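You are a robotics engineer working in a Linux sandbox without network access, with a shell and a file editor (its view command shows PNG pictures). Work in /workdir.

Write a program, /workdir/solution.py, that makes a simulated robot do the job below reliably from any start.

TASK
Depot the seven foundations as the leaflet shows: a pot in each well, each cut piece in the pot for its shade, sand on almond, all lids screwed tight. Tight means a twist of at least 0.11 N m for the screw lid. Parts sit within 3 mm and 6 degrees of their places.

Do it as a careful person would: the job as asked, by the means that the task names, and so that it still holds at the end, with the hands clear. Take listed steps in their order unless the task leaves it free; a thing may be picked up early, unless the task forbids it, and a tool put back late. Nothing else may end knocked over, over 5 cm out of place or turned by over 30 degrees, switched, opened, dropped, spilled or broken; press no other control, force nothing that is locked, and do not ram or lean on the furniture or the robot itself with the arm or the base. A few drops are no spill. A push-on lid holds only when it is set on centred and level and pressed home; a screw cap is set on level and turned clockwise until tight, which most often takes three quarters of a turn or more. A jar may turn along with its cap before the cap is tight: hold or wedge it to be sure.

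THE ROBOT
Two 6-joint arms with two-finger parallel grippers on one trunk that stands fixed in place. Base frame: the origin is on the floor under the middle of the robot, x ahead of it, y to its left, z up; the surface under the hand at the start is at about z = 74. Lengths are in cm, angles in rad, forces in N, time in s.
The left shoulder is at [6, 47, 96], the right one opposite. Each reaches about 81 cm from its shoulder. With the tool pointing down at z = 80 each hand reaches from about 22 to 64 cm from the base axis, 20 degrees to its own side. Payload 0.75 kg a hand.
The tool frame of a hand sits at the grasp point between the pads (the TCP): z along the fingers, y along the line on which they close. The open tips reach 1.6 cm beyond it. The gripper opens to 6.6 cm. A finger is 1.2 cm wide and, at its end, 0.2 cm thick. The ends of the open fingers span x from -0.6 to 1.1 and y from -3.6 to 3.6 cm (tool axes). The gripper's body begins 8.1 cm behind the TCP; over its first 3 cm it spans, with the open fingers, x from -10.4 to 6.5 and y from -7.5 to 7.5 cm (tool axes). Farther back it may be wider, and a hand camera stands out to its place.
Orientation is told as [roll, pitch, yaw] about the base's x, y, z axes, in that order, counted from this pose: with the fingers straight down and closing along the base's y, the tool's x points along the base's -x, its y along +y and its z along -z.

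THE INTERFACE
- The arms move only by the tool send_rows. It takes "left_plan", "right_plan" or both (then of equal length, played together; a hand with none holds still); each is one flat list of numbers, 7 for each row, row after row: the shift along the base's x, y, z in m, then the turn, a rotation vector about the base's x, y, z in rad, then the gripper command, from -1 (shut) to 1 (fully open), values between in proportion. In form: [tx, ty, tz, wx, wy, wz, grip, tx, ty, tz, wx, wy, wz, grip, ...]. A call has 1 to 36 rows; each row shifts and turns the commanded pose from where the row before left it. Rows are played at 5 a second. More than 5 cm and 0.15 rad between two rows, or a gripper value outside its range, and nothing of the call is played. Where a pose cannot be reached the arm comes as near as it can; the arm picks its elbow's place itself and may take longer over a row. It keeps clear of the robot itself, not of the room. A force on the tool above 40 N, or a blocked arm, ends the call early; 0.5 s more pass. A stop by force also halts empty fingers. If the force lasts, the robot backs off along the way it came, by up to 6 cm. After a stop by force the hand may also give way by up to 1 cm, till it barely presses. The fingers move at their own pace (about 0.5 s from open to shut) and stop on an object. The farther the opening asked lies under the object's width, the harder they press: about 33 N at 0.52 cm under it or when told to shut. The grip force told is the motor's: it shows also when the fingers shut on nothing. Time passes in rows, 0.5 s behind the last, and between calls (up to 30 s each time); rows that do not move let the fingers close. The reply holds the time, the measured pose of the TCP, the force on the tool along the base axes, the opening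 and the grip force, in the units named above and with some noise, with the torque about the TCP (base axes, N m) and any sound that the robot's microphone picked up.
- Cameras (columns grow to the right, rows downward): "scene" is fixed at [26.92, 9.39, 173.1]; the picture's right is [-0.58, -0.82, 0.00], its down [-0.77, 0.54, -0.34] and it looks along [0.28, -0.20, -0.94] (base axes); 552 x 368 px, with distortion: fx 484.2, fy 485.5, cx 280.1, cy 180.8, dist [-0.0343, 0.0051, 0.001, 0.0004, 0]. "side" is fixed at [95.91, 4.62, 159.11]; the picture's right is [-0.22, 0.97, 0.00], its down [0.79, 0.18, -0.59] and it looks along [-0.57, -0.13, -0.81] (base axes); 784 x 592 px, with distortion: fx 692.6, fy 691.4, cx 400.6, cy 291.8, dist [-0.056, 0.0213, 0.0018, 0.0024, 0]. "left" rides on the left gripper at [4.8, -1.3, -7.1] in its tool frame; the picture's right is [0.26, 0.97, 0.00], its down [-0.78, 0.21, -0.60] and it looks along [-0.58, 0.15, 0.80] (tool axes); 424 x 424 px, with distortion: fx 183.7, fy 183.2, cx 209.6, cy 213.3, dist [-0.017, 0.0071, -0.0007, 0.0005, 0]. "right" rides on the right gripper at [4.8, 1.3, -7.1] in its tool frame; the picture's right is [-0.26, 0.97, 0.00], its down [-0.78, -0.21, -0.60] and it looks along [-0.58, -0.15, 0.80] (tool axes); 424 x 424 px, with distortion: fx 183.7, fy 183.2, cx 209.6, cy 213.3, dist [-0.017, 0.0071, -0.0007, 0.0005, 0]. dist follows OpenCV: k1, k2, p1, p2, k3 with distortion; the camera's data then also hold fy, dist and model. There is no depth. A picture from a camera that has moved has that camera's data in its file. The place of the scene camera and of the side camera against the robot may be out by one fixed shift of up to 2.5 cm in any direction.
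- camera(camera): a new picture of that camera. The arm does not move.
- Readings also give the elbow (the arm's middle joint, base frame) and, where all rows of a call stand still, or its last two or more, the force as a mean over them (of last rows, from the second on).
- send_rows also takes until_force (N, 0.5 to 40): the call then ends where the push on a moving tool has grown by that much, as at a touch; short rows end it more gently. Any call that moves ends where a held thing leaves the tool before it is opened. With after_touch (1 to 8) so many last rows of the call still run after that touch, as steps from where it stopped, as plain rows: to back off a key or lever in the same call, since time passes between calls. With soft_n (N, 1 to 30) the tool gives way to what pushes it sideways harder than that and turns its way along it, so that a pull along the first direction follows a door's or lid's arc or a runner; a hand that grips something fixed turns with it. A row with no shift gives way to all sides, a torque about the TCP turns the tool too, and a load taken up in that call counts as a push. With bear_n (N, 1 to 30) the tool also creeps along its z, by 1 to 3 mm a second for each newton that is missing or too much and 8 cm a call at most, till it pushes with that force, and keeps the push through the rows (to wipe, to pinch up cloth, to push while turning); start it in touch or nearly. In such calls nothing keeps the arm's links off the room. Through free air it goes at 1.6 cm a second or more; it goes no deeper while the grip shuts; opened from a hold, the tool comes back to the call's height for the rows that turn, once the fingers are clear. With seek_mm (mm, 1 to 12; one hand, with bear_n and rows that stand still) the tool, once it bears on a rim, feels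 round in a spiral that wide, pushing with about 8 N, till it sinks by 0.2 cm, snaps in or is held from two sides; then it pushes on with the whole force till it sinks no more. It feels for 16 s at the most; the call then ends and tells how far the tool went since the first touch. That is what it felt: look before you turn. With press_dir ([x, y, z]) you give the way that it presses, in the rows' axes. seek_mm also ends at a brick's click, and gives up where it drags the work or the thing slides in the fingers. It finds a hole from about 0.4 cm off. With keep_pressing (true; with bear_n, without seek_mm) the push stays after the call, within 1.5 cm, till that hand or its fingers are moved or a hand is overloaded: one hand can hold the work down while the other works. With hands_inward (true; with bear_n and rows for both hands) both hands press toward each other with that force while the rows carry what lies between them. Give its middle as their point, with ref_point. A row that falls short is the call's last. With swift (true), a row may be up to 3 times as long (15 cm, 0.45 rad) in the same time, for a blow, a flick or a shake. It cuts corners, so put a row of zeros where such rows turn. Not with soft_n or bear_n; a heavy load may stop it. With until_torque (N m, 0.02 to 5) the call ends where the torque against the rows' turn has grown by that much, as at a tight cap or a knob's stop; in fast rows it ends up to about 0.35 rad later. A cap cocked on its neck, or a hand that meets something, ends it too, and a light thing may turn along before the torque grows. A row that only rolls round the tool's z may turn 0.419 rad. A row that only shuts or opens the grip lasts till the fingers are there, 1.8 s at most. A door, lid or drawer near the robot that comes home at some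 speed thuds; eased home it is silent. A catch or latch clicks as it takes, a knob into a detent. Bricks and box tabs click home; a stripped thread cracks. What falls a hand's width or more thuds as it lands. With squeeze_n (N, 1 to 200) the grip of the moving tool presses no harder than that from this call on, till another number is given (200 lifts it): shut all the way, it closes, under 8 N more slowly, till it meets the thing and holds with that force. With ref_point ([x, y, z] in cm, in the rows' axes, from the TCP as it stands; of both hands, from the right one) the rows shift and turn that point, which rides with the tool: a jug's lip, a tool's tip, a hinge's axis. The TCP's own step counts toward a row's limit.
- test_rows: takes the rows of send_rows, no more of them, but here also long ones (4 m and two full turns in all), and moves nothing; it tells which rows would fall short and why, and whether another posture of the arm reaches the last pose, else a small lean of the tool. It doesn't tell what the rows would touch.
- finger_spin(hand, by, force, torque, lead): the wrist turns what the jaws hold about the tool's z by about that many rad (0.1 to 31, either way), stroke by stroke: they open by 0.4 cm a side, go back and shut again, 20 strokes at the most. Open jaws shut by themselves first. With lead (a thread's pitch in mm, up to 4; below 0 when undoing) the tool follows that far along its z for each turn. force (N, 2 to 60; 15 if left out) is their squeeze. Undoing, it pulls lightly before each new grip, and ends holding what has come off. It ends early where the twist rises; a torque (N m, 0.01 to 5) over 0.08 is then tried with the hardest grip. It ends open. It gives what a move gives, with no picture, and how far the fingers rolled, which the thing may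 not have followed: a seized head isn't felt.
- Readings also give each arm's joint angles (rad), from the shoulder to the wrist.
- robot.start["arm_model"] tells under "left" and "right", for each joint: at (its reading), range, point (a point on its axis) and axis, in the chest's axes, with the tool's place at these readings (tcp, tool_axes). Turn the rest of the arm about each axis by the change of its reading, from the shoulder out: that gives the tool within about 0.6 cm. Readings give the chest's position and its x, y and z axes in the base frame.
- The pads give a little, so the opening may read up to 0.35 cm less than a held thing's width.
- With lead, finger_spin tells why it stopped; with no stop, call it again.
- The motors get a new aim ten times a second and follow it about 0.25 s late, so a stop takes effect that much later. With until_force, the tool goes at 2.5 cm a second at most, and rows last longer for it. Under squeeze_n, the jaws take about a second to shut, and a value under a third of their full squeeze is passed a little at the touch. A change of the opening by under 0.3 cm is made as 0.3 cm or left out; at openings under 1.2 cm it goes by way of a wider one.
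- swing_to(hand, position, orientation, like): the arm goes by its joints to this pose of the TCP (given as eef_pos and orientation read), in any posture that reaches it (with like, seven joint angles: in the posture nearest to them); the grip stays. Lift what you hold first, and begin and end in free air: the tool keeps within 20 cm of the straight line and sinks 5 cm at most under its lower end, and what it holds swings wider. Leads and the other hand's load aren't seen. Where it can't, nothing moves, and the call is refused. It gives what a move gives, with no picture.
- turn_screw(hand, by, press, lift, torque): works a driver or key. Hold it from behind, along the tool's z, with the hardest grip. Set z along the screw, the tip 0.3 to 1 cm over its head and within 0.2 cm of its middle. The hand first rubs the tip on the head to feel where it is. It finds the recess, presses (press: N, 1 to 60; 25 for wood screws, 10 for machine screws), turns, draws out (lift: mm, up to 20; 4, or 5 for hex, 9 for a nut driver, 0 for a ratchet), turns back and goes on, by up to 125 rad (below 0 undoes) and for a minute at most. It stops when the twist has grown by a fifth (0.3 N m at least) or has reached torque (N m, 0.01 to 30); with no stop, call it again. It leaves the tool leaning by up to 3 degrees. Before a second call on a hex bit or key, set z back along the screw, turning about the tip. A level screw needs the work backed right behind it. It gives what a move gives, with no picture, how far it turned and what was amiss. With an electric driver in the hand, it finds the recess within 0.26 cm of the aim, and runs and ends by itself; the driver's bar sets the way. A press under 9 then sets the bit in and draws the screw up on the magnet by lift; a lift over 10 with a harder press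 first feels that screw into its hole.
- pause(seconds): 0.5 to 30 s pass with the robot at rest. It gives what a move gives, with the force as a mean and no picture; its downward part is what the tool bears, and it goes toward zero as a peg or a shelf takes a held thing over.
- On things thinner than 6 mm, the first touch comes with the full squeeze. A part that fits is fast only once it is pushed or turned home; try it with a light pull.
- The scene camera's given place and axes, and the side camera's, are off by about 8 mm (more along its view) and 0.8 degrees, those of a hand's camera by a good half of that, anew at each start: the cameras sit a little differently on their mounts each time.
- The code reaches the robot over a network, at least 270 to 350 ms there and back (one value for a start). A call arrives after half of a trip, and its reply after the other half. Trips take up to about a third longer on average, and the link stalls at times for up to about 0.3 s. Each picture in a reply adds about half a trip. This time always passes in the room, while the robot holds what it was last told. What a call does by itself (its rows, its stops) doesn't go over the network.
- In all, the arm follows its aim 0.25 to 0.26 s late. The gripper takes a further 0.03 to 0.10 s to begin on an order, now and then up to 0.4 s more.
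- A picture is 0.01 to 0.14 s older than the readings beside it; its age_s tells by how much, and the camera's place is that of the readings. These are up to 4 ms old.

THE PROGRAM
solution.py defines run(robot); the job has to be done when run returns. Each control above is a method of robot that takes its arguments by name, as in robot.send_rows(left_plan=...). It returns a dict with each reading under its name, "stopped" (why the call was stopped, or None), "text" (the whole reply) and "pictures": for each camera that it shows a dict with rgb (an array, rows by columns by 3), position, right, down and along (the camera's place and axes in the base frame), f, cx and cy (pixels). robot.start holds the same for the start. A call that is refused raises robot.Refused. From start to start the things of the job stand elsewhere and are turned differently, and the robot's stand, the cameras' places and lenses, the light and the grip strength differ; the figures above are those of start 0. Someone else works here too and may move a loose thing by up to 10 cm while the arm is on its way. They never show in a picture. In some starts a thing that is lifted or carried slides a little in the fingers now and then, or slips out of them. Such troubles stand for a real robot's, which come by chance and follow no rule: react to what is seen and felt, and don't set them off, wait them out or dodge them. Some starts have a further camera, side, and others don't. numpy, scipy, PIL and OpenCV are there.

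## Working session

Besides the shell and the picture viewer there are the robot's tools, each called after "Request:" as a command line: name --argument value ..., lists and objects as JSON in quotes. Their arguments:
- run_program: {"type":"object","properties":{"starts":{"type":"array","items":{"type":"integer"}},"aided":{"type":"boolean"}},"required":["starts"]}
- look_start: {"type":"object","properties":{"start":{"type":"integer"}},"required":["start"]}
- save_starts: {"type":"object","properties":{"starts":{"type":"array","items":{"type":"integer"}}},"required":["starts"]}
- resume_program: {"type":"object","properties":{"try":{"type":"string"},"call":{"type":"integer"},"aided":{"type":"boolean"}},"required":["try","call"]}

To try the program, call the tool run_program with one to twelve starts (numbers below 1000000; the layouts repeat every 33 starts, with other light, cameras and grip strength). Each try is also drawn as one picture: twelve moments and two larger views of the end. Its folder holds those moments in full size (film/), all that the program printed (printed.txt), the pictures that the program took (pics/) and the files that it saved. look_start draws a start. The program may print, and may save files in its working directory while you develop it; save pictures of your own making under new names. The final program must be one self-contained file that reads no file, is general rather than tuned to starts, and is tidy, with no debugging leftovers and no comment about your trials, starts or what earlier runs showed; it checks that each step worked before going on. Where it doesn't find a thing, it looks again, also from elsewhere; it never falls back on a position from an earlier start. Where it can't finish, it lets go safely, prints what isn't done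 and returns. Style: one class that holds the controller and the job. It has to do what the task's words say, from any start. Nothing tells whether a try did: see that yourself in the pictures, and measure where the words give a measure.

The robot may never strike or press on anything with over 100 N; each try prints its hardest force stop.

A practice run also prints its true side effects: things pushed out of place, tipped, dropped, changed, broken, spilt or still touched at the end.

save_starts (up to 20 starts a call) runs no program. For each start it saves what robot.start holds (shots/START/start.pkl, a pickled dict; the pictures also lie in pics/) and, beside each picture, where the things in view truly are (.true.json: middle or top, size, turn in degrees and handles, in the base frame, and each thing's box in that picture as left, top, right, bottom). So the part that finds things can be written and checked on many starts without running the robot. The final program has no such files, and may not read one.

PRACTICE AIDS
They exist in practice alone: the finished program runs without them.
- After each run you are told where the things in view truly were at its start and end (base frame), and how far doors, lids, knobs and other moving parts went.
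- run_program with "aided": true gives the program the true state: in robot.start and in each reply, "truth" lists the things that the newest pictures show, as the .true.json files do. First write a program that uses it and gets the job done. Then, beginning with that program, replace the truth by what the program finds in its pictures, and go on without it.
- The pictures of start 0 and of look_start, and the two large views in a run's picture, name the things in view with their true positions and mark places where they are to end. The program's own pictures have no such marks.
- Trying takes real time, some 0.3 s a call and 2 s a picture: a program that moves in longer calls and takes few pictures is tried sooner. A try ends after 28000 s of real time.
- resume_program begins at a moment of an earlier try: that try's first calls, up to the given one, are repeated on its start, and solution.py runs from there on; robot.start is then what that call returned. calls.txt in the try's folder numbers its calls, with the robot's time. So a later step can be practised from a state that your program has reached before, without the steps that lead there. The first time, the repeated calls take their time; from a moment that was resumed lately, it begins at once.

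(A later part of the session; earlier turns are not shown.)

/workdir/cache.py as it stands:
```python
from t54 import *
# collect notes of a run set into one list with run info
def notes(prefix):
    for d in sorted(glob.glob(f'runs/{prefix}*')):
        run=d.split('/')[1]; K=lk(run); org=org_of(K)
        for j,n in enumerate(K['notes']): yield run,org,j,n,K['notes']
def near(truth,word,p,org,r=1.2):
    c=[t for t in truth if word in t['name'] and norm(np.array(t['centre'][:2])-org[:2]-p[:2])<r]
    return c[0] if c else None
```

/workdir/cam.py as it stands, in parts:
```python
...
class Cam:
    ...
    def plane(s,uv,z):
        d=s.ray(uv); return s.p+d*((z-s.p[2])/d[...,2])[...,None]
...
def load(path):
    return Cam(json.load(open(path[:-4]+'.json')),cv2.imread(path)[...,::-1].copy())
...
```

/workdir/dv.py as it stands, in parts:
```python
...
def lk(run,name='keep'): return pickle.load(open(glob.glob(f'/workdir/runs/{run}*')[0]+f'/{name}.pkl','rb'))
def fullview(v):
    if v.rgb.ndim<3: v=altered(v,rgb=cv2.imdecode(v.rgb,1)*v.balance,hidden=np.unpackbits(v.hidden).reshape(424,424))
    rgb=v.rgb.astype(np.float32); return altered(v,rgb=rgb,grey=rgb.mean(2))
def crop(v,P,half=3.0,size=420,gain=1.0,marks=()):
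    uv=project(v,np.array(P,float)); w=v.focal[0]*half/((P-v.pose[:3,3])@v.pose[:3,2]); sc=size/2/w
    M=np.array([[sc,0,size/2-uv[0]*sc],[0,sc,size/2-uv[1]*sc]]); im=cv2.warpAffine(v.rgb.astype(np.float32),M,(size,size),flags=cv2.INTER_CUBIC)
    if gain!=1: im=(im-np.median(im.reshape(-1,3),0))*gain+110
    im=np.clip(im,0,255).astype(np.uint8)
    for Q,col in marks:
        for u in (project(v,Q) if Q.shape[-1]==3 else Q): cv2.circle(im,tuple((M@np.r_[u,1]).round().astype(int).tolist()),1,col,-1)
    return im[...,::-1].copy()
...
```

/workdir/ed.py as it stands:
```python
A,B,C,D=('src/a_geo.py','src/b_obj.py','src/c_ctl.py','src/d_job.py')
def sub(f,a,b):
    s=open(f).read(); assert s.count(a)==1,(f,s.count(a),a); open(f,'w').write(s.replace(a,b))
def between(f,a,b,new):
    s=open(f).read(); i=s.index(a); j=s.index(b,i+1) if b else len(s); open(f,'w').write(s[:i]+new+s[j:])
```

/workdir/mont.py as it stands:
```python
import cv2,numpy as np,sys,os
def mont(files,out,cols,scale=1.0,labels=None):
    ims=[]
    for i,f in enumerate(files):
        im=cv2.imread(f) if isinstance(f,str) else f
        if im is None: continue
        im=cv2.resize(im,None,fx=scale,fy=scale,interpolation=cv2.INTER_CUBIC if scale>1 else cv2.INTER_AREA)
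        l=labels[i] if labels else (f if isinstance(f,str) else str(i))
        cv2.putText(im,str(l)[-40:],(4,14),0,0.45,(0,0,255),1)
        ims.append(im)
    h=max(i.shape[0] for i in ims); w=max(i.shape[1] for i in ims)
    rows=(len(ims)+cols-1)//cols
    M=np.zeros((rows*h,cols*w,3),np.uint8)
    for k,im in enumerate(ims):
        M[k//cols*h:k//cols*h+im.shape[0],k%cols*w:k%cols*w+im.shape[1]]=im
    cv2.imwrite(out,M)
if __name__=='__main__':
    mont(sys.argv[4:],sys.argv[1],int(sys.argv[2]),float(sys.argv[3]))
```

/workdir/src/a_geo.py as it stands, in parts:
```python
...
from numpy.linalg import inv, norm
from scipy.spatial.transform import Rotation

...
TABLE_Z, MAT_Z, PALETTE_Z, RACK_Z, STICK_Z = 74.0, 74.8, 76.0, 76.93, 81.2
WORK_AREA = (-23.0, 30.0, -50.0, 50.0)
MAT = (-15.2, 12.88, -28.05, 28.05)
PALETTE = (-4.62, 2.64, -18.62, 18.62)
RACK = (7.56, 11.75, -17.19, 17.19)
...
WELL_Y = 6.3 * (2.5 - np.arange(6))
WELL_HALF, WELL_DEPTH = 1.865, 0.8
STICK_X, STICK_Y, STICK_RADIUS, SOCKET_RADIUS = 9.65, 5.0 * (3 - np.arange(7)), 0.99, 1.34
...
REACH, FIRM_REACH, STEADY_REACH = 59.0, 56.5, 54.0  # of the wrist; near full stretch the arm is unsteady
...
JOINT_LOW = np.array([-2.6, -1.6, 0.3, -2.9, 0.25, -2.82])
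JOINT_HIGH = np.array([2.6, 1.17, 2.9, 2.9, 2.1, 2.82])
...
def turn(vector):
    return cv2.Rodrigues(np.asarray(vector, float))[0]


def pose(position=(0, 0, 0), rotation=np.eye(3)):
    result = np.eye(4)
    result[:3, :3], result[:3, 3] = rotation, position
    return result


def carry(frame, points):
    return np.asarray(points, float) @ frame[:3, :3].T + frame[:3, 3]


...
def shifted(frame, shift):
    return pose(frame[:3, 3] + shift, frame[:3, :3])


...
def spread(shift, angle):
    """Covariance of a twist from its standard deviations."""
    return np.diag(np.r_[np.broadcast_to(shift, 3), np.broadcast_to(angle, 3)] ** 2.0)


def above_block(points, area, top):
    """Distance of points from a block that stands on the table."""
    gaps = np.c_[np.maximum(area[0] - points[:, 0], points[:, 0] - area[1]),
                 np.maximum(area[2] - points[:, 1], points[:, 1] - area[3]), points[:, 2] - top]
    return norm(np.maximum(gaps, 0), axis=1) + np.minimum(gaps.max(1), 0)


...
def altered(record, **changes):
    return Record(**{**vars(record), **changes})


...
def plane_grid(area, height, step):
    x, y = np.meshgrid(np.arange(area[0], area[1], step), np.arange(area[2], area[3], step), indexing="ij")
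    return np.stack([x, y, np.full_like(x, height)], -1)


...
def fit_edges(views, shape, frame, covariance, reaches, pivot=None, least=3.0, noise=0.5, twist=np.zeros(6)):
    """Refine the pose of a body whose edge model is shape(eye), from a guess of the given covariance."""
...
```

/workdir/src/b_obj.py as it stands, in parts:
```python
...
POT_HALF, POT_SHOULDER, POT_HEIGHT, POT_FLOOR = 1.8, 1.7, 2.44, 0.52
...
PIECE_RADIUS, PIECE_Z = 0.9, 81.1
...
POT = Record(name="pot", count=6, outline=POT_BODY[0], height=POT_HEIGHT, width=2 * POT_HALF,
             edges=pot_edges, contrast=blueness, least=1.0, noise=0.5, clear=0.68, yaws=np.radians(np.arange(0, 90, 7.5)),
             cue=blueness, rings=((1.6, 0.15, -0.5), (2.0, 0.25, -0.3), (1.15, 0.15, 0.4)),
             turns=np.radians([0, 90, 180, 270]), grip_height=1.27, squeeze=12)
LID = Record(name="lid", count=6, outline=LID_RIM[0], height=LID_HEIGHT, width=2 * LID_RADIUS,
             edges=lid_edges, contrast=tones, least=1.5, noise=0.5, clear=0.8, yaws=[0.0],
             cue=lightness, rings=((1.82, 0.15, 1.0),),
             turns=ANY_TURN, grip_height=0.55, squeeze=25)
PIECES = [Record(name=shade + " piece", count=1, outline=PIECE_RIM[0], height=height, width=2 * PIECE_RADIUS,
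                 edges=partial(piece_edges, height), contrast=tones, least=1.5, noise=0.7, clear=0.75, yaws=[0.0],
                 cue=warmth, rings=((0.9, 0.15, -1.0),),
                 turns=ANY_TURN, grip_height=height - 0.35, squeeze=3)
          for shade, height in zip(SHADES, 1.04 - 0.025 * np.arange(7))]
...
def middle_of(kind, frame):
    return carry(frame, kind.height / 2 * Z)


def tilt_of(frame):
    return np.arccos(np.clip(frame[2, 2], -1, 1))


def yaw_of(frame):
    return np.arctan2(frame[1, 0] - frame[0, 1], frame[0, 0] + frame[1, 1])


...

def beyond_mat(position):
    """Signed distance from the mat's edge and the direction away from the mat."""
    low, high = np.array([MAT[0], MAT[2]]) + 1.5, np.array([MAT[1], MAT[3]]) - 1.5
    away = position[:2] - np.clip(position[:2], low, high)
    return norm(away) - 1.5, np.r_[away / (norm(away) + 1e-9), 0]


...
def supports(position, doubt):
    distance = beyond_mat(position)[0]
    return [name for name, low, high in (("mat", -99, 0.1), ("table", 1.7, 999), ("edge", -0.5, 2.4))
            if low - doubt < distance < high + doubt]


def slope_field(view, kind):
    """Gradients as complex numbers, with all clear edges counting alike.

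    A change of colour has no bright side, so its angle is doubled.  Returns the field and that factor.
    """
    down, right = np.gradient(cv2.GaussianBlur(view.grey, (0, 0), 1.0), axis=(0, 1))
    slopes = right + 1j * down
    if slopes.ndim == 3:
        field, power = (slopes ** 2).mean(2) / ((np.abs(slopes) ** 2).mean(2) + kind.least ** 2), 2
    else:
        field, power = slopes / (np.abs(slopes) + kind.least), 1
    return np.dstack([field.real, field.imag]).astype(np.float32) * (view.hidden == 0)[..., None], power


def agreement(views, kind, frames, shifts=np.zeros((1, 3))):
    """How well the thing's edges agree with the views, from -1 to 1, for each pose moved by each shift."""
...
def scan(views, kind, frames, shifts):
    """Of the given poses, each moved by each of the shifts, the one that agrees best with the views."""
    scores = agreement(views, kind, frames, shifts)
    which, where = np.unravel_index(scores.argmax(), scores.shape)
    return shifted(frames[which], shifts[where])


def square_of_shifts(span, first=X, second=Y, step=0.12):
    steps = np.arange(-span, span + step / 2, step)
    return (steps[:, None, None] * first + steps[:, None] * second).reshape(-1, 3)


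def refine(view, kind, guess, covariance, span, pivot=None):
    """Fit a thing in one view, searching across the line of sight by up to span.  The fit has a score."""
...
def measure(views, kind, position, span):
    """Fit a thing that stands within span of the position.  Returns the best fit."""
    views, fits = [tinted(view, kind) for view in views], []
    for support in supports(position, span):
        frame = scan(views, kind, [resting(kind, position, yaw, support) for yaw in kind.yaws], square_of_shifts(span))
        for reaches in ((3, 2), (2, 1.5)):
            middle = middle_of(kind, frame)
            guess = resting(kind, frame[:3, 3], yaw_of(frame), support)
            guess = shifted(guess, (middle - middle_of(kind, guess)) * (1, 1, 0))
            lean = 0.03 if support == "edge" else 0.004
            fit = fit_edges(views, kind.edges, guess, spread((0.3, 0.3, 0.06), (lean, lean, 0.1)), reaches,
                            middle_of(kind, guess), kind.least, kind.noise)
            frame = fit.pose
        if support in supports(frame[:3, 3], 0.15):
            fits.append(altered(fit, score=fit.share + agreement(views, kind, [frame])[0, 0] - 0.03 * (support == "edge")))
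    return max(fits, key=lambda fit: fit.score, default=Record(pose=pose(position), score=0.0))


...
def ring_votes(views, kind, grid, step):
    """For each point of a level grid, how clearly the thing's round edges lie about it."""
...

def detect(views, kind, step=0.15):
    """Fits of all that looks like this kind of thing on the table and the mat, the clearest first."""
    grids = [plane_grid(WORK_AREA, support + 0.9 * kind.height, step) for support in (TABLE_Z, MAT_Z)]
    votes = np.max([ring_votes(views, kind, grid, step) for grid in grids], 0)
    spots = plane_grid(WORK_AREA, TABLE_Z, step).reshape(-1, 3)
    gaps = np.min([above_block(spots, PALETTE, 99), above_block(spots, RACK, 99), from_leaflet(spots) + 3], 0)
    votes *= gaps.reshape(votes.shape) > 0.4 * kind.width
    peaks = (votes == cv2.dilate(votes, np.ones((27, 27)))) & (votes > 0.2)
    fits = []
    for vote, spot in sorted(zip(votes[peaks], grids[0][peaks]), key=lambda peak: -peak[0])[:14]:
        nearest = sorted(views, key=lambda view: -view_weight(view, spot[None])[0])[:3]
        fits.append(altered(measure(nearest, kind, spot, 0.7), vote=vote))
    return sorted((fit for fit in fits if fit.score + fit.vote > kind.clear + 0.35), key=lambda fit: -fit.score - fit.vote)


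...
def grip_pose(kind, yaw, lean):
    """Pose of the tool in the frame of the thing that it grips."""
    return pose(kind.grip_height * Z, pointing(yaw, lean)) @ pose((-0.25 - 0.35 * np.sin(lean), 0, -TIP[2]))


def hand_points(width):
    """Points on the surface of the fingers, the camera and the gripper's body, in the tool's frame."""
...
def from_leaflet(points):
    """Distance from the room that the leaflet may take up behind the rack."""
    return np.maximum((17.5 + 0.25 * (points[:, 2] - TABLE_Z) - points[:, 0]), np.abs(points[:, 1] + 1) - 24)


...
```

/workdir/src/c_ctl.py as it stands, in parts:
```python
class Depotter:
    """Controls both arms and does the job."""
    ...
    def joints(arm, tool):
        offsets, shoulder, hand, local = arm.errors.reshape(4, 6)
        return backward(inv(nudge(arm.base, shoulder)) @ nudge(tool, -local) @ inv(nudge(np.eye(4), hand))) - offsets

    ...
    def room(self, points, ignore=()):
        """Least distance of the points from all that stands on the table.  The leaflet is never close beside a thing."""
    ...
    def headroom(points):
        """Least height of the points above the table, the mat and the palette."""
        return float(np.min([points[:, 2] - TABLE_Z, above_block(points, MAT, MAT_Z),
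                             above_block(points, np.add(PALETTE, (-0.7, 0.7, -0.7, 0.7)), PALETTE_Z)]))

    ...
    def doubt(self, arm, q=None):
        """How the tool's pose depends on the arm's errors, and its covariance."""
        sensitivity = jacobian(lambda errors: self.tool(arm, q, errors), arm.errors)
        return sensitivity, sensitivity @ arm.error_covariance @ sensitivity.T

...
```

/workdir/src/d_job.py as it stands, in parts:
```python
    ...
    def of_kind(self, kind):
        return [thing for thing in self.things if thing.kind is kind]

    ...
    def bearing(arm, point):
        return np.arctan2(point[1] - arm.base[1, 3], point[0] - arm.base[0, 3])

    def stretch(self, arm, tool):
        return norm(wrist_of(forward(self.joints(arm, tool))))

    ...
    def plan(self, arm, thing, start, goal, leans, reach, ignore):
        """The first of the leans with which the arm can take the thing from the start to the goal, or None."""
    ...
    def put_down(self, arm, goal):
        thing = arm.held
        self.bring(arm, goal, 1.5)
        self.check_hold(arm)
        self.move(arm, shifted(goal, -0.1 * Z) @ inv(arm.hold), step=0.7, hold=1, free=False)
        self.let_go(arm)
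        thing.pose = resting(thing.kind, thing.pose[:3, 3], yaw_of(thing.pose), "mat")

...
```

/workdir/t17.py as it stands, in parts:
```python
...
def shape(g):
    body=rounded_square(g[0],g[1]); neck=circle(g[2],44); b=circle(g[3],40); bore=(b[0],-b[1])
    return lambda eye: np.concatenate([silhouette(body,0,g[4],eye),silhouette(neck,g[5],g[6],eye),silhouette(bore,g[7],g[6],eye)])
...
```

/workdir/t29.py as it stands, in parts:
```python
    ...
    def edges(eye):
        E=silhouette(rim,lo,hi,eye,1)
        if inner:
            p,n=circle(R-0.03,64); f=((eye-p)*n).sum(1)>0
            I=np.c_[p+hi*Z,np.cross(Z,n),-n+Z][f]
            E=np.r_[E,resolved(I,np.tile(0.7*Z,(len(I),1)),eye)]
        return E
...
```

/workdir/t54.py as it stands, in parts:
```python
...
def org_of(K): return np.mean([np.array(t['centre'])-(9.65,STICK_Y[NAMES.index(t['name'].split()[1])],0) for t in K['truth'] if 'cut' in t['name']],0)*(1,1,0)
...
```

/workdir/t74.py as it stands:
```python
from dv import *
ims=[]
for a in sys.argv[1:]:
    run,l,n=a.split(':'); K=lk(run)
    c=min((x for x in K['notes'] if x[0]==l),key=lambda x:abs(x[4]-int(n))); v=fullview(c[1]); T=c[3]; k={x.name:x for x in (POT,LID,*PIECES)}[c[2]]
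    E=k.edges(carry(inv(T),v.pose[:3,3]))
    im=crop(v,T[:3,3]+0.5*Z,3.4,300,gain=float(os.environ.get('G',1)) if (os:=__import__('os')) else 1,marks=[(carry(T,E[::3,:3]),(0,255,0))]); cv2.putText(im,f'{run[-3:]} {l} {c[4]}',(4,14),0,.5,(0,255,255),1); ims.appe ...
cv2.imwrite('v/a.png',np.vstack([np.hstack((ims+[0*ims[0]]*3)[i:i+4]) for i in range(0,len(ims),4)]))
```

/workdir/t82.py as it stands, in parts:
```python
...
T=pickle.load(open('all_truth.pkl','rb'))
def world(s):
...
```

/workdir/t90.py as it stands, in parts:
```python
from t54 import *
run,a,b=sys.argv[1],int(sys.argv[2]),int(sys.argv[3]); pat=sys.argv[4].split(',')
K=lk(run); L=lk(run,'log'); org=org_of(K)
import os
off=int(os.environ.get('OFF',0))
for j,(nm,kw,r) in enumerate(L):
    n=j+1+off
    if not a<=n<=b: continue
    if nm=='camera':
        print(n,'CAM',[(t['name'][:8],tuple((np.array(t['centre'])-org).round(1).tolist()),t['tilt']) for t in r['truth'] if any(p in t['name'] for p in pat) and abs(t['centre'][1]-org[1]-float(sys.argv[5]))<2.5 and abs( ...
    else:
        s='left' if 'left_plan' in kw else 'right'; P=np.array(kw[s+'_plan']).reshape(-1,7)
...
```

```bash
cd /workdir && grep -n -B6 -A12 "LOST" runs/032_start131/out.txt | cut -c1-150 | head -40; python t90.py 032_start131 218 228 cocoa 15 | cut -c1-200; python t74.py 032_start131:sight:221 032_start131:sight:235 032_start131:sight:250
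```

```text
54-   grip 3.56 11.2 [-0.06 -0.03  0.02]
55-   hold 1.29 [ 0.03  0.01  0.01 -0.02 -0.    0.01] 25 [0.03 0.01 0.03]
56-   hold 1.61 [-0.01  0.03  0.11 -0.01 -0.01  0.01] 180 [-0.02  0.02  0.02]
57-   let go [ 0.02 -0.05 -0.02 -0.   -0.   -0.  ] 4.26 0.1
58-pick pot right 0 [-12.3  17.9  74.8] call 143
59-   sight 0.16 [-0.58 -0.3  -0.01] 80
60:LOST pot  [-12.21  18.12  81.82] call 146
61-search pot right
62-found pot [-10.4   9.3  74.9] 0 1.71 0.83
63-pick pot right 0 [-10.4   9.3  74.9] call 156
64-   sight 1.63 [ 0.    0.02 -0.05] 233
65-   grip 3.56 11.9 [0.03 0.07 0.06]
66-   hold 1.57 [ 0.03  0.    0.03  0.   -0.01 -0.  ] 161 [ 0.01  0.01 -0.03]
67-   inserted [-0.06  0.05  0.02 -0.   -0.   -0.  ]
68-   let go [ 0.04  0.06  0.12 -0.    0.   -0.  ] 4.26 0.1
69-   neck 0.6 53 [0.02 0.06]
70-pick pot left 18 [-10.   37.8  74.1] call 175
71-   sight 0.75 [-0.05  0.16 -0.08] 0
72-   grip 3.59 11.8 [-0.08  0.05 -0.01]
--
82-   let go [-0.08  0.01  0.    0.    0.   -0.  ] 4.26 0.0
83-   neck 0.66 58 [0.03 0.01]
84-== checkpoint pots 215
85-pick cocoa piece left -34 [ 9.6 15.  81.1] call 215
86-   sight 1.32 [0.04 0.14 0.37] 177
87-   grip 0.0 12.7 [-0.1   0.05 -0.73]
88:LOST cocoa piece  [ 9.26 15.8  83.86] call 226
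89-search cocoa piece left
90-found cocoa piece [ 12.8 -10.3  74.8] 0 0.75 0.7
91-pick chestnut piece right -28 [ 9.6 10.  81.1] call 233
92-   sight 1.17 [ 0.07  0.01 -0.01] 148
93-   grip 1.69 3.0 [-0.03  0.04 -0.02]
94-   hold 1.18 [-0.03  0.   -0.    0.    0.   -0.  ] 140 [-0.04  0.    0.05]
95-   hold 1.22 [-0.03  0.   -0.    0.    0.    0.  ] 109 [-0.04 -0.03 -0.01]
96-   at [ 0.05  0.04 -0.2   0.01  0.   -0.02] tries 25 call 274
97-   let go [-0.03  0.01 -0.02  0.    0.    0.  ] 2.5 0.2
98-   piece chestnut piece 0.84 [0.08 0.02 0.  ] pot 0.57 [0.03 0.04 0.01] TRUE 1,0
99-pick amber piece right -28 [ 9.6  5.  81.1] call 282
100-   sight 1.26 [ 0.03 -0.03 -0.01] 153
218 CAM [('cut coco', (9.7, 15.0, 81.6), 0)]
219 8 [-0.    0.19 -2.76  0.01  0.01 -0.  ] 3.2 | [56.88, 0.09, 83.36] [1.4, -0.6, 2.9] [0.16, 0.1, -0.04] 3.22 0.1
220 3 [ 0.03 -0.2   0.82 -0.02 -0.02 -0.  ] 3.2 | [56.83, 0.22, 82.69] [9.1, -6.8, -0.5] [0.08, 0.13, -0.02] 3.22 0.0
221 3 [ 0.19 -0.17  0.43 -0.01 -0.01 -0.  ] 3.2 | [56.99, 0.06, 83.17] [-5.0, 4.7, -1.4] [-0.02, -0.16, 0.0] 3.22 0.0
222 3 [-0.16  0.13 -0.39  0.    0.01  0.  ] 3.2 | [56.9, -0.02, 83.24] [5.8, -5.5, 0.3] [0.14, 0.06, -0.03] 3.22 0.1
223 3 [-0.05  0.11 -0.56  0.01  0.    0.  ] 3.2 | [56.91, 0.02, 83.11] [-3.1, 2.4, 0.4] [-0.02, -0.01, 0.0] 3.22 0.1
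224 3 [ 0.04 -0.03  0.24  0.   -0.01 -0.  ] 3.2 | [56.93, 0.02, 83.09] [4.4, -3.6, 1.0] [0.05, 0.14, 0.0] 3.22 0.0
225 3 [ 0.01  0.01  0.    0.    0.   -0.  ] 3.2 | [56.98, 0.06, 83.26] [3.5, -3.0, 0.8] [0.13, 0.08, -0.06] 3.22 0.0
226 2 [ 0.1  -0.08  0.5  -0.   -0.    0.  ] 0.0 | [57.03, 0.0, 83.69] [0.5, -0.3, -0.4] [0.05, 0.14, -0.03] 0.0 12.7
227 2 [ 0.04 -0.05  0.44 -0.   -0.   -0.  ] 2.5 | [57.07, -0.03, 83.93] [-8.4, 7.1, -0.6] [-0.13, -0.1, 0.02] 2.5 0.1
228 7 [ 0.02  0.04  6.38 -0.01 -0.01  0.  ] 2.5 | [56.95, 0.04, 88.3] [1.0, -1.3, -4.3] [-0.15, -0.11, 0.01] 2.5 0.1
```

```bash
cd /workdir && grep -H "LOST.*held" runs/0[23]*/out.txt | cut -c1-110; ls runs/032_start131; tail -5 runs/032_start131/printed.txt | cut -c1-400
```

```text
runs/020_start51/out.txt:LOST piece held [ 9.29 -0.3  83.14] call 242
runs/020_start76/out.txt:LOST pot held [ -0.59 -15.03  81.46] call 42
runs/026_start110/out.txt:LOST pot held [-13.9   10.68  79.26] call 80
runs/026_start111/out.txt:LOST toffee piece held [ 9.53 -0.05 85.15] call 272
runs/026_start114/out.txt:LOST pot held [-10.14  19.35  79.76] call 94
runs/032_start141/out.txt:LOST pot held [-7.98  0.54 79.8 ] call 80
runs/032_start141/out.txt:LOST lid held [-5.55  2.25 82.18] call 847
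calls.txt
film
film.png
keep.pkl
log.pkl
out.txt
pics
printed.txt
solution.py
   screwed 1.43 -0.15 True TRUE 0,0/0,1 call 1043
[(True, 0, False, False), (True, 1, True, True), (True, 1, True, True), (True, 1, True, True), (True, 1, True, True), (True, 2, True, True)]
```

```bash
cd /workdir && cat > t94.py <<'E'
from t54 import *
for run,n in (('020_start76',42),('026_start110',80),('026_start114',94),('032_start141',80),('026_start111',272),('020_start51',242)):
    K=lk(run); L=lk(run,'log'); org=org_of(K); print('##',run)
    last=None
    for j in range(n-6,n+8):
        nm,kw,r=L[j]
        if nm=='camera':
            if j<n: last=r['truth']; continue
            key='pot' if n<200 else 'cut'
            new=[t for t in r['truth'] if key in t['name'] and not any(norm(np.array(t['centre'])-u['centre'])<.3 for u in K['truth'])]
            print(j+1,[(tuple((np.array(t['centre'])-org).round(1).tolist()),t['tilt']) for t in new])
        elif n-4<=j<n:
            s='left' if 'left_plan' in kw else 'right'; print(j+1,len(kw[s+'_plan'])//7,(np.array(r[s+'_eef_pos'])-org).round(1),r[s+'_gripper_width'],(r['stopped'] or '')[:60])
E
python t94.py | cut -c1-200; grep -A12 "LOST pot held" runs/032_start141/out.txt | cut -c1-120
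```

```text
## 020_start76
39 2 [-12.6   1.9  77.6] 3.79 
40 4 [-12.5   1.9  79.2] 3.57 
42 22 [ -0.5 -14.9  81.2] 1.54 stopped in row 17 (right hand): the held thing left the tool
46 [((-3.1, -12.2, 77.1), 0)]
48 [((-3.1, -12.2, 77.1), 0)]
50 [((-3.1, -12.2, 77.1), 0)]
## 026_start110
77 2 [-17.6  23.1  76.5] 3.59 
78 4 [-17.7  23.1  78.6] 3.59 
80 14 [-14.   10.3  78.9] 1.79 stopped in row 7 (left hand): the held thing left the tool; 
84 [((0.1, -9.4, 76.4), 0), ((-15.8, 15.1, 75.8), 19), ((0.1, -15.8, 76.4), 0)]
86 [((0.1, -9.4, 76.4), 0), ((-15.8, 15.1, 75.8), 19), ((0.1, -15.8, 76.4), 0)]
88 [((0.1, -9.4, 76.4), 0), ((-15.8, 15.1, 75.8), 19), ((0.1, -15.8, 76.4), 0)]
## 026_start114
92 6 [-10.1  19.2  77.5] 4.98 
93 2 [-10.1  19.2  77.4] 3.57 
94 4 [-10.1  19.3  79.5] 2.07 stopped in row 4 (right hand): the held thing left the tool;
98 [((-0.0, -9.5, 76.4), 0), ((-0.0, -15.8, 76.4), 0), ((0.1, -3.2, 76.4), 0)]
100 [((-0.0, -9.5, 76.4), 0), ((-0.0, -15.8, 76.4), 0), ((0.1, -3.2, 76.4), 0)]
102 [((-0.0, -9.5, 76.4), 0), ((-0.0, -15.8, 76.4), 0), ((0.1, -3.2, 76.4), 0)]
## 032_start141
77 2 [-12.1   9.3  77.9] 3.56 
78 4 [-12.    9.5  79.8] 3.56 
80 18 [-8.   0.7 79.6] 0.5 stopped in row 5 (right hand): the held thing left the tool;
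84 [((0.1, -15.8, 76.4), 0), ((-10.1, 3.9, 76.0), 0)]
86 [((0.1, -15.8, 76.4), 0), ((-10.1, 3.9, 76.0), 0)]
88 [((0.1, -15.8, 76.4), 0), ((-10.1, 3.9, 76.0), 0)]
## 026_start111
269 3 [ 9.6  0.2 83.6] 3.1 
270 3 [ 9.5  0.1 82.9] 3.1 
271 2 [ 9.4  0.1 82.7] 2.03 
272 4 [ 9.5  0.1 85. ] 0.0 stopped in row 3 (right hand): the held thing left the tool;
276 [((-0.0, 15.9, 76.2), 0), ((-0.0, 9.4, 76.2), 0), ((-0.0, 3.1, 76.2), 0)]
278 [((-0.0, 15.9, 76.2), 0), ((-0.0, 9.4, 76.2), 0), ((-0.0, 3.1, 76.2), 0)]
280 [((-0.0, 15.9, 76.2), 0), ((-0.0, 9.4, 76.2), 0), ((-0.0, 3.1, 76.2), 0)]
## 020_start51
239 4 [ 9.3 -0.6 82.7] 3.24 
240 3 [ 9.4 -0.6 82.8] 3.24 
241 3 [ 9.4 -0.5 82.8] 3.24 
242 2 [ 9.4 -0.5 82.8] 2.16 
246 [((0.1, 15.7, 76.2), 0), ((-0.0, 9.4, 76.2), 0)]
248 [((0.1, 15.7, 76.2), 0), ((-0.0, 9.4, 76.2), 0)]
250 [((0.1, 15.7, 76.2), 0), ((-0.0, 9.4, 76.2), 0)]
LOST pot held [-7.98  0.54 79.8 ] call 80
search pot right
found pot [-10.2   4.   74.8] 0 1.62 0.77
pick pot right 0 [-10.2   4.   74.8] call 90
   sight 1.74 [-0.01 -0.   -0.02] 244
   grip 3.56 11.8 [-0.03 -0.06  0.01]
   hold 1.58 [ 0.03  0.03 -0.02  0.01 -0.01 -0.  ] 7 [ 0.06 -0.   -0.01]
   inserted [ 0.07 -0.03 -0.04  0.    0.   -0.  ]
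   let go [-0.03  0.04 -0.04  0.   -0.   -0.  ] 4.25 0.0
   neck 0.74 65 [ 0.04 -0.05]
relay [-10.5   0.   74.8] 54.0 0.0
pick pot left 39 [19.3 25.2 73.9] call 109
   sight 1.41 [ 0.07 -0.03  0.05] 3
```

```bash
cd /workdir && cat t82.py | head -40; for s in 115 118 121 141 131; do grep -A5 "^pick sand piece" runs/032_start$s/out.txt | head -6 | grep "hold\|at " | cut -c1-70 | tr '\n' ' ' | sed 's/  */ /g'; echo; done
```

```text
from mock import *
T=pickle.load(open('all_truth.pkl','rb'))
def world(s):
    import mock
    org,L=T[s]; org=org+(0.0,0,0); lay=[]
    for t in L:
        k=POT if 'pot' in t['name'] else LID if 'lid' in t['name'] else None
        if not k: continue
        p=np.array(t['centre'])-org; sup='edge' if t['tilt']>3 else 'mat' if t['foot_top_z'][0]>74.5 else 'table'
        f=resting(k,p,np.radians(t['yaw']),sup); f=shifted(f,(p-middle_of(k,f))*(1,1,0)); lay.append((k,f))
    mock.ORG,mock.LAY=org,lay; r=Mock(); r.rows=r.pics=0; d=Fake(r); r.d=d; d.prepare(); return d
if __name__=='__main__':
  for s in (map(int,sys.argv[1:]) if sys.argv[1:] else T):
    d=world(s); out=[]
    for t in d.of_kind(POT):
        ps=[d.plan(a,t,t.pose,pose((-10,8,MAT_Z),turn(np.pi/4*Z)),UPRIGHT,REACH,()) for a in d.arms]
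        leans=[round(np.degrees(p.lean)) for p in ps if p]
        if not leans or min(leans)>30: out.append((t.pose[:2,3].round(0).tolist(),round(np.degrees(yaw_of(t.pose)))%90,leans))
    if out: print(s,out)
 hold 1.34 [-0.08 -0.04 0. -0. 0. -0. ] 86 [-0. 0.05 0. hold 1.39 [-0.08 -0.05 -0. -0. 0. -0. ] 75 [ 0. 0. -0. at [-0.03 -0.03 -0.12 -0. 0.01 -0. ] tries 9 call 420 
 hold 1.17 [-0.03 0.01 -0. -0. 0. 0. ] 104 [-0.01 0.06 0 hold 1.35 [-0.02 0.01 -0. -0. 0. -0. ] 106 [-0.02 0.02 0 at [-0.02 0. -0.28 -0. 0. 0. ] tries 2 call 391 
 hold 1.12 [ 0.06 -0.01 -0. -0. 0. 0. ] 91 [0. 0.03 0.02] hold 1.31 [ 0.1 0.03 -0. 0. 0. 0. ] 78 [ 0.01 -0.01 0. at [-0.05 -0.01 -0.18 -0. 0. -0. ] tries 8 call 362 
 hold 1.36 [ 0.02 -0.01 -0. 0. -0. 0. ] 101 [ 0.07 -0. 0 hold 1.53 [ 0.01 -0.01 -0. 0. 0. 0. ] 87 [ 0.02 0.01 -0. at [-0.04 -0.02 -0.02 -0. 0.01 -0. ] tries 11 call 495 
 hold 1.2 [ 0.02 0.01 -0. -0. 0. 0. ] 95 [-0. 0.03 -0.0 hold 1.37 [ 0.02 -0.01 -0. -0. 0. 0. ] 97 [-0. -0. 0. at [ 0.02 -0.01 -0.35 -0. 0. 0. ] tries 2 call 491 
```

```bash
cd /workdir && cat > t95.py <<'E'
from t82 import *
seen=set()
for s in T:
    key=tuple(np.round(T[s][0][:2]/5))
    if key in seen: continue
    seen.add(key); d=world(s); d.things=[t for t in d.things if t.kind in PIECES]; print('origin',T[s][0][:2].round(0),s)
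    for kind,well,th in zip(PIECES,d.wells+d.wells[-1:],d.things):
        goal=shifted(well.pose,(POT_HEIGHT-0.2)*Z); out=[]
        for a in d.arms:
            for lean in -np.radians([28,34,40,46]):
                p=d.plan(a,th,th.pose,goal,[lean],REACH,())
                if p: out.append('%s%d:%.0f/%.0f'%(a.name[0],np.degrees(-lean)+.5,d.stretch(a,th.pose@grip_pose(kind,p.yaw,lean)),d.stretch(a,p.goal@grip_pose(kind,p.yaw,lean))))
        if kind in PIECES[:4]: print('  ',kind.name[:5],' '.join(out))
E
python t95.py
```

```text
origin [ 48. -10.] 0
   cocoa l28:58/49 l34:55/48 l40:53/57 l46:52/44 r46:58/52
   chest l34:58/52 l40:57/50 l46:55/57 r34:58/50 r40:56/49 r46:54/58
   amber r28:57/48 r34:55/46 r40:53/58 r46:51/43
   toffe r28:54/58 r34:52/57 r40:50/57 r46:58/39
origin [48. -6.] 1
   cocoa l28:54/46 l34:52/57 l40:50/58 l46:57/41
   chest l28:58/50 l34:55/48 l40:53/58 l46:52/58 r46:58/57
   amber l34:58/53 l40:57/51 l46:55/59 r34:58/50 r40:56/57 r46:54/57
   toffe r28:57/47 r34:55/45 r40:53/57 r46:51/42
origin [ 48. -16.] 21
   cocoa l34:59/51 l40:57/49 l46:55/57 r34:58/51 r40:56/50 r46:54/57
   chest r28:57/49 r34:55/47 r40:53/57 r46:51/44
   amber r28:54/44 r34:52/58 r40:50/58 r46:58/40
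   toffe r28:51/58 r34:49/58 r40:47/58 r46:57/36
origin [ 53. -16.] 22
   cocoa r46:58/57
   chest r40:57/49 r46:55/57
   amber r28:58/49 r34:56/46 r40:54/57 r46:52/44
   toffe r28:55/45 r34:53/58 r40:51/57 r46:50/41
origin [43. -6.] 29
   cocoa l28:50/57 l34:48/58 l40:46/57 l46:56/37 r46:58/53
   chest l28:53/47 l34:51/58 l40:49/58 l46:58/42 r34:58/51 r40:56/50 r46:54/58
   amber l28:57/52 l34:55/50 l40:53/57 l46:52/56 r28:56/48 r34:54/46 r40:53/57 r46:51/44
   toffe l40:57/53 l46:55/57 r28:53/59 r34:51/58 r40:49/57 r46:57/38
```

```bash
cd /workdir && cat >> dv.py <<'E'
def state_of(run,label):
    import io
    KINDS={k.name:k for k in (POT,LID,*PIECES)}
    class U(pickle.Unpickler):
        def persistent_load(s,n): return KINDS[n]
    d=Depotter.__new__(Depotter); vars(d).update(U(io.BytesIO(lk(run)['ckpt'][label][1])).load()); return d
E
cat > t96.py <<'E'
from dv import *
d=state_of('032_start121','pots'); t=[t for t in d.of_kind(POT) if t.loose][0]; a=d.left
print(t.pose[:3,3],np.degrees(yaw_of(t.pose)),np.degrees(tilt_of(t.pose)),t.pose[:3,2],a.base[:3,3],a.errors[:12], np.degrees(d.bearing(a,t.pose[:3,3])))
for th in d.things:
    if th is not t and norm(th.pose[:3,3]-t.pose[:3,3])<16: print(th.kind.name,th.pose[:3,3])
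for yaw in np.degrees(d.bearing(a,t.pose[:3,3])-yaw_of(t.pose))+np.array([-30,-15,0,15,30]):
  row=[]
  for lean in (42,48,54,60,66):
    tool=t.pose@grip_pose(POT,np.radians(yaw),np.radians(lean)); h=carry(tool,hand_points(5))
    row.append('%.1f/%.1f/%.1f%s'%(d.stretch(a,tool),d.room(h,[t]),d.headroom(h),'' if (d.joints(a,tool)>JOINT_LOW).all() and (d.joints(a,tool)<JOINT_HIGH).all() else 'J'))
  print(round(yaw),row)
print(d.joints(a,t.pose@grip_pose(POT,d.bearing(a,t.pose[:3,3])-yaw_of(t.pose),np.radians(57))))
E
python t96.py; grep -B1 -A4 "relay.*0\.3" runs/032_start121/out.txt | cut -c1-100
```

```text
[13.84 25.92 74.49] 87.72669000997381 16.66008011288357 [0.29 0.01 0.96] [-48.21  61.1   96.  ] [ 0.02 -0.   -0.   -0.05 -0.01 -0.04  1.03  1.56  0.46 -0.    0.01  0.  ] -29.552011466467693
cocoa piece [ 9.65 15.   81.1 ]
-147 ['60.6/2.2/0.9J', '60.6/3.0/0.9J', '60.6/3.8/0.8J', '59.9/3.9/0.8J', '58.8/3.9/0.0J']
-132 ['60.6/1.9/1.0J', '60.6/3.0/1.0J', '59.0/4.1/1.0J', '57.5/4.5/1.0', '56.3/4.5/1.0']
-117 ['60.6/2.3/1.1J', '60.0/3.0/1.1J', '58.3/4.4/1.1', '56.7/4.6/1.1', '55.4/4.7/1.1J']
-102 ['60.6/2.1/1.1J', '60.6/3.0/1.1J', '59.0/3.9/1.1J', '57.5/4.0/1.1', '56.3/4.0/1.1']
-87 ['60.6/1.4/1.3J', '60.6/2.9/1.3J', '60.6/3.1/1.3J', '59.9/3.2/1.3J', '58.8/3.3/1.2J']
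[-0.52  1.13  0.84 -0.19  0.44  0.15]
   neck 0.78 69 [ 0.08 -0.02]
relay [-12.3  13.5  74.8] None -0.34289780745545134
pick pot left 54 [13.8 26.  74.5] call 124
   sight 1.09 [ 0.03 -0.05  0.  ] 18
   replan
relay [-10.5  19.5  74.8] None 0.0
```

```bash
cd /workdir && cat mock.py | head -70; grep -l "detect(" t*.py; cat t78.py | head -30
```

```text
from dv import *
import os
class Mock:
    def __init__(s):
        s.start=pickle.load(open('shots/0/start.pkl','rb')); s.n=0; s.d=None; s.turned=0
    def stat(s,*a): pass
    def pause(s,**kw): return s.last
    def send_rows(s,**kw):
        s.last=s._send(**kw); return s.last
    def _send(s,**kw):
        s.n+=1; arm=s.d.left if 'left_plan' in kw else s.d.right; n=arm.name; P=np.array(kw[n+'_plan']).reshape(-1,7)
        assert norm(P[:,:3],axis=1).max()<=0.05 and norm(P[:,3:6],axis=1).max()<=0.15 and len(P)<=36
        s.rows+=len(P)+2.5
        T=arm.aim; q=backward(T)
        if not ((q>JOINT_LOW-.15).all() and (q<JOINT_HIGH+.15).all()) or norm(wrist_of(T))>60.5: print('LIMIT',q,norm(wrist_of(T)))
        w=arm.grip
        if w==0: w=arm.held.kind.width-0.05 if arm.held else s.w
        s.turned=s.turned+abs(P[:,5].sum()) if arm.grip==0 and not arm.held else (0 if arm.held else s.turned)
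        return {n+'_eef_pos':T[:3,3]+arm.shoulder,n+'_orientation':Rotation.from_matrix(T[:3,:3]@DOWN).as_euler('xyz'),n+'_gripper_width':w,'stopped':None,n+'_grip_force':30,n+'_ft_force':[0,0,0],n+'_moment':[0,0,0.3*(s.turned>6.3)]}
class Fake(Depotter):
    def note(s,*a): pass
    def checkpoint(s,*a): pass
    def offsets(s,*a): return ""
    def lag_terms(s,q,side): return np.zeros((6,18))
    def learn_lag(s,*a): pass
    def ease(s,arm,goal,*a,**k): s.move(arm,shifted(s.tool(arm),goal-s.held_pose(arm)[:3,3])); return arm.q
    def look(s,arm): s.robot.pics+=1; return altered(V,pose=s.tool(arm)@arm.mount,fit=Record(matched=0,twist=np.zeros(6)))
    def sight(s,arm,thing): s.look(arm)
    def check_hold(s,arm): return s.look(arm)
    def hand_view(s,arm): return None
    def check_neck(s,arm,well): s.look(arm)
    def close(s,arm,kind): s.robot.w=kind.width; return super().close(arm,kind)
    def find_face(s,v,k,f,p=None): return Record(pose=f,share=1,matched=1,twist=np.zeros(6))
    def sight_through_lid(s,arm,well): s.look(arm)
    def find_neck(s,v,f): return Record(pose=f,share=1,matched=1,twist=np.zeros(6))
    def examine(s,arm,well): well.pieces[-1].pose=shifted(well.pot.pose,(0.2*np.random.rand(),0,0.52))
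    def find_under(s,v,l,p): return Record(pose=shifted(l,0.25*np.random.rand()*X),matched=20)
    def find_lid(s,arm,g): return Record(pose=g.copy(),share=1,score=2)
    def play(s,arm,path,*a,**k):
        if path:
            pts=hand_points(arm.width)
            r=min(min(s.room(carry(s.tool(arm,q),pts),[t for t in s.things if norm(t.pose[:2,3]-s.tool(arm,q)[:2,3])<2.5+0.6*(t is arm.held)]),s.headroom(carry(s.tool(arm,q),pts))+0.2) for q in path)
            if r<0.15: print('CLOSE',round(r,2),s.tool(arm,path[-1])[:3,3],sys._getframe(1).f_code.co_name,sys._getframe(2).f_code.co_name)
        return super().play(arm,path,*a,**k)
    def prepare(s):
        for arm in s.arms: arm.base=pose(arm.shoulder-ORG)
        s.things+= [Record(kind=k,pose=p,loose=True) for k,p in LAY]
V=survey(34)['views'][0]
if __name__=='__main__':
    if not os.path.exists('lay.pkl'):
        out={}
        for st in (34,40,51,55,62,76,87,94):
            K=survey(st); out[st]=(K['org'],[(k.name,f.pose) for k in (POT,LID) for f in detect(K['views'],k)[:6]])
        pickle.dump(out,open('lay.pkl','wb'))
    LL=pickle.load(open('lay.pkl','rb'))
    for st in map(int,sys.argv[1:]):
        ORG,L=LL[st]; LAY=[({'pot':POT,'lid':LID}[k],p) for k,p in L]; print('#### start',st,ORG); t=time.time()
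        r=Mock(); r.rows=r.pics=0; d=Fake(r); r.d=d; d.work(); print('#### calls',r.n,'pics',r.pics,'s',r.rows/5,'cpu',round(time.time()-t))
t27.py
from cache import *
# piece offset from its pot/lid (mm) by vision at each stage
LIN=altered(LID,contrast=lambda x:x)
def main(pre):
  out=[]
  for d in sorted(glob.glob(f'runs/{pre}*')):
    run=d.split('/')[1]; K=lk(run); org=org_of(K); N=K['notes']; W={}
    for j,(l,v,k,T,n) in enumerate(N):
        if T is None or abs(T[0,3])>0.6: continue
        i=np.abs(WELL_Y-T[1,3]).argmin()
        if l=='examine': W[i]=dict(kind=[p for p in PIECES if p.name==k][0],pose=T,seq=[(T-v.extra)[:2,3]],tr=[])
        if i in W and l in('rest',) or (l=='open' and k=='lid' and i in W):
            w=W[i]; v=fullview(v); g=pose((0,WELL_Y[i],77.25 if len(w['seq'])<4 else 76.95))
            f=refine(v,LID,g,spread((0.1,0.1,0.1),0.004),0.3)
            if f.score<0.8: continue
            win=hide(altered(v,hidden=0*v.hidden),[carry(f.pose,LID_WINDOW[0]*0.9+LID_HEIGHT*Z)],0)
            seat=pose((*f.pose[:2,3],w['pose'][2,3]+f.pose[2,3]-g[2,3]))
            p=Depotter.find_face([altered(v,hidden=1-win.hidden)],w['kind'],seat)
            w['seq'].append(p.twist[:2] if p.matched>9 else np.full(2,np.nan)); w['tr'].append(fmt(state(v.truth,org,i)))
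    for i,w in sorted(W.items()):
        print(run[-3:],i,' '.join(f'{a*10:4.1f},{b*10:4.1f} |' for a,b in w['seq']),*w['tr'][1::2]); out.append(w['seq'])
main(sys.argv[1])
```

```bash
cd /workdir && cat > t97.py <<'E'
from dv import *
import os
from multiprocessing import Pool
T=pickle.load(open('all_truth.pkl','rb'))
def one(d):
    run=os.path.basename(d); s=int(run.split('start')[1]); K=lk(run); V=[fullview(x[1]) for x in K['notes'] if x[0]=='survey']
    if len(V)<16 or s==127: return []
    org,L=T[s%33]; out=[]; t0=time.time()
    for k,key in ((POT,'pot'),(LID,'lid')):
        tr=[(np.array(t['centre'])-org,t['tilt']) for t in L if key in t['name']]; fits=detect(V,k); used=set()
        for i,f in enumerate(fits):
            m=middle_of(k,f.pose); j=int(np.argmin([norm(p[:2]-m[:2]) for p,_ in tr])); e=m-tr[j][0]
            if norm(e[:2])<1.2 and j not in used: used.add(j); out.append(('ok',run,key,e,np.degrees(tilt_of(f.pose))-tr[j][1],f.score,f.vote,m))
            else: out.append(('ghost',run,key,m,i,f.score,f.vote))
        out+=[('miss',run,key,p,t) for j,(p,t) in enumerate(tr) if j not in used]
    return out+[('time',time.time()-t0)]
if __name__=='__main__':
    R=sum(Pool(2).map(one,sorted(sum((glob.glob(f'runs/{r}*') for r in sys.argv[1:]),[]))),[])
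    for key in ('pot','lid'):
        ok=[r for r in R if r[0]=='ok' and r[2]==key]; E=np.array([np.r_[r[3],r[4]] for r in ok]); S=np.array([r[5]+r[6] for r in ok])
        print(key,len(ok),'mean',E.mean(0),'sd',E.std(0),'score pct',np.percentile(S,[0,5,50]))
        for r in ok:
            if abs(r[4])>6 or abs(r[3][2]-np.median(E[:,2]))>0.35: print('   off',r[1],r[7],r[3],round(r[4]),round(r[5],2))
    for r in R:
        if r[0]=='miss': print(*r)
    G=[r for r in R if r[0]=='ghost']; print('ghosts',len(G),[(r[1][-3:],r[2],r[3][:2].round().tolist(),r[4],round(r[5]+r[6],2)) for r in G if r[4]<6 or r[5]+r[6]>1.4])
    print('time',np.mean([r[1] for r in R if r[0]=='time']))
E
time python t97.py 026 029 032 2>&1 | cut -c1-400
```

```text
pot 126 mean [0.03 0.06 0.06 0.04] sd [0.05 0.07 0.05 0.24] score pct [1.15 1.31 1.94]
lid 63 mean [0.04 0.06 0.08 0.09] sd [0.06 0.07 0.09 0.31] score pct [1.54 1.71 1.89]
ghosts 63 [('101', 'lid', [-10.0, -34.0], 0, np.float64(2.26)), ('101', 'lid', [-19.0, -3.0], 1, np.float64(2.19)), ('101', 'lid', [-14.0, 4.0], 2, np.float64(1.99)), ('102', 'lid', [-18.0, -5.0], 1, np.float64(2.34)), ('102', 'lid', [13.0, -32.0], 2, np.float64(2.33)), ('102', 'lid', [-14.0, 5.0], 3, np.float64(2.03)), ('103', 'lid', [0.0, -33.0], 1, np.float64(2.38)), ('103', 'lid', [-11.0, -24.
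time 9.145519347417922
real	1m43.403s
user	2m42.915s
sys	0m29.023s
```

```bash
cd /workdir && python - <<'E'
from ed import *
sub(A,"from scipy.spatial.transform import Rotation","from scipy.spatial import ConvexHull\nfrom scipy.spatial.transform import Rotation")
between(B,"def beyond_mat(","def slope_field(",'''def ground(points):
    """Height of the table or the fixture under the points."""
    def within(area, margin=0.0):
        return above_block(points, np.add(area, (margin, -margin, margin, -margin)), 999) < margin

    wells = np.any([within((-WELL_HALF, WELL_HALF, y - WELL_HALF, y + WELL_HALF)) for y in WELL_Y], 0)
    return np.select([within(RACK), wells, within(PALETTE), within(MAT, 1.5)],
                     [RACK_Z, PALETTE_Z - WELL_DEPTH, PALETTE_Z, MAT_Z], TABLE_Z)


def resting(kind, position, yaw):
    """Pose in which a thing rests at this place: level, or aslant on an edge."""
    axes = turn(yaw * Z)
    foot = np.concatenate([part * kind.outline for part in np.linspace(0.96, 0.1, 10)]) @ axes.T
    foot[:, 2] = ground(foot + position)
    facets = ConvexHull(np.r_[foot, np.zeros((1, 3))]).equations
    normal, height = min(((facet[:3], -facet[3] / facet[2]) for facet in facets if facet[2] > 0.1), key=lambda plane: plane[1])
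    return pose((*position[:2], height), turn(np.cross(Z, normal)) @ axes)


def restings(kind, position, yaw, doubt):
    """The different ways in which a thing may rest, if its place is known only within the doubt."""
    frames = []
    for shift in doubt * np.array([0 * X, X, -X, Y, -Y]):
        frame = shifted(resting(kind, position + shift, yaw), -shift)
        if all(misfit(frame, other) > 1 for other in frames):
            frames.append(frame)
    return frames


def misfit(first, second):
    """How much two poses differ in height and tilt; from 1 on they rest in different ways."""
    return max(abs(first[2, 3] - second[2, 3]) / 0.35, norm(first[:3, 2] - second[:3, 2]) / 0.15)


''')
between(B,"    for support in supports(position, span):","    return max(fits, key=lambda fit: fit.score, default",'''    for frame in restings(kind, position, 0.0, span):
        frame = scan(views, kind, [frame @ pose(rotation=turn(yaw * Z)) for yaw in kind.yaws], square_of_shifts(span))
        for reaches in ((3, 2), (2, 1.5)):
            guess = min(restings(kind, frame[:3, 3], yaw_of(frame), 0.25), key=partial(misfit, frame))
            guess = shifted(guess, (middle_of(kind, frame) - middle_of(kind, guess)) * (1, 1, 0))
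            aslant = tilt_of(guess) > 0.02
            lean = 0.03 if aslant else 0.004
            fit = fit_edges(views, kind.edges, guess, spread((0.3, 0.3, 0.06), (lean, lean, 0.1)), reaches,
                            middle_of(kind, guess), kind.least, kind.noise)
            frame = fit.pose
        fits.append(altered(fit, score=fit.share + agreement(views, kind, [frame])[0, 0] - 0.03 * aslant))
''')
sub(B,'''key=lambda fit: fit.score, default=Record(pose=pose(position), score=0.0))''','''key=lambda fit: fit.score)''')
between(B,"def detect(","    peaks = (votes",'''def detect(views, kind, on_fixture=False, step=0.15):
    """Fits of all that looks like this kind of thing on the table, the mat and perhaps the fixture, the clearest first."""
    grids = [plane_grid(WORK_AREA, support + 0.9 * kind.height, step) for support in (TABLE_Z, MAT_Z, PALETTE_Z, RACK_Z)]
    spots = plane_grid(WORK_AREA, TABLE_Z, step).reshape(-1, 3)
    palette, rack, leaflet = (gap.reshape(grids[0].shape[:2]) < 0.4 * kind.width for gap in (
        above_block(spots, PALETTE, 99), above_block(spots, RACK, 99), from_leaflet(spots) + 3))
    zones = [~(palette | rack | leaflet)] * 2 + [palette, rack] * on_fixture
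    votes = np.max([ring_votes(views, kind, grid, step) * zone for grid, zone in zip(grids, zones)], 0)
''')
sub(D,'yaw_of(thing.pose), "mat")','yaw_of(thing.pose))')
E
sed -i "s/; sup='edge' if.*$//; s/np.radians(t\['yaw'\]),sup)/np.radians(t['yaw']))/" t82.py; sed -i "s/'ghosts',len(G),.*$/'ghosts',len(G),[(r[1][-3:],r[2],r[3][:2].round().tolist(),r[4],round(float(r[5]+r[6]),2)) for r in G if r[2]=='pot' or r[4]>5], 'lidscore',np.percentile([r[5]+r[6] for r in G if r[2]=='lid'],[0,5,50]))/" t97.py; time python t97.py 026 029 032 2>&1 | cut -c1-400
```

```text
pot 126 mean [0.04 0.06 0.06 0.03] sd [0.05 0.07 0.05 0.31] score pct [1.15 1.31 1.94]
lid 63 mean [0.04 0.06 0.08 0.08] sd [0.06 0.07 0.09 0.25] score pct [1.54 1.71 1.89]
ghosts 63 [] lidscore [1.41 1.68 2.08]
time 9.84319874218532
real	1m51.263s
user	2m56.400s
sys	0m30.577s
```

```bash
cd /workdir && cat > t98.py <<'E'
from dv import *
K=lk('032_start131'); V=[fullview(x[1]) for x in K['notes'] if x[0]=='tour' and 226<x[4]<240]; ims=[]
for v in V:
    s=pose((STICK_X,STICK_Y[0],PIECE_Z)); f=refine(v,PIECES[0],s,spread(0.2,1e-4),0.3); print(v.pose[:3,3],f.score,f.twist)
    E=PIECES[0].edges(carry(inv(f.pose),v.pose[:3,3])); ims.append(crop(v,s[:3,3],5,300,marks=[(carry(f.pose,E[::3,:3]),(0,255,0))]))
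for run,n,i in (('032_start121',950,6),('032_start121',950,3)):
  V=[fullview(x[1]) for x in lk(run)['notes'] if x[0]=='tour' and n<x[4]<n+12]
  for v in V[1:]:
    s=pose((STICK_X,STICK_Y[i],PIECE_Z)); f=refine(v,PIECES[i],s,spread(0.2,1e-4),0.3); print(v.pose[:3,3],f.score,f.twist)
    E=PIECES[i].edges(carry(inv(f.pose),v.pose[:3,3])); ims.append(crop(v,s[:3,3],5,300,marks=[(carry(f.pose,E[::3,:3]),(0,255,0))]))
cv2.imwrite('v/a.png',np.vstack([np.hstack((ims+[0*ims[0]]*3)[i:i+4]) for i in range(0,len(ims),4)]))
E
python t98.py
```

```text
[-3.12 25.25 98.27] 1.2074948433696475 [-0.05  0.02 -0.04  0.   -0.    0.  ]
[ 0.03 27.74 98.33] 1.0828477058047894 [ 0.12  0.11 -0.03  0.    0.   -0.  ]
[ -3.86 -24.65  97.8 ] 0.9028738585610772 [-0.25 -0.06 -0.25 -0.    0.   -0.  ]
[  0.22 -20.06  97.95] 1.1107272209897125 [ 0.04  0.   -0.02  0.    0.    0.  ]
[ -4.03 -18.07  98.27] 0.0 [0. 0. 0. 0. 0. 0.]
[ -3.86 -24.65  97.8 ] 0.8072085365400179 [ 0.02  0.01  0.03  0.   -0.   -0.  ]
[  0.22 -20.06  97.95] 0.0 [0. 0. 0. 0. 0. 0.]
[ -4.03 -18.07  98.27] 0.0 [0. 0. 0. 0. 0. 0.]
```

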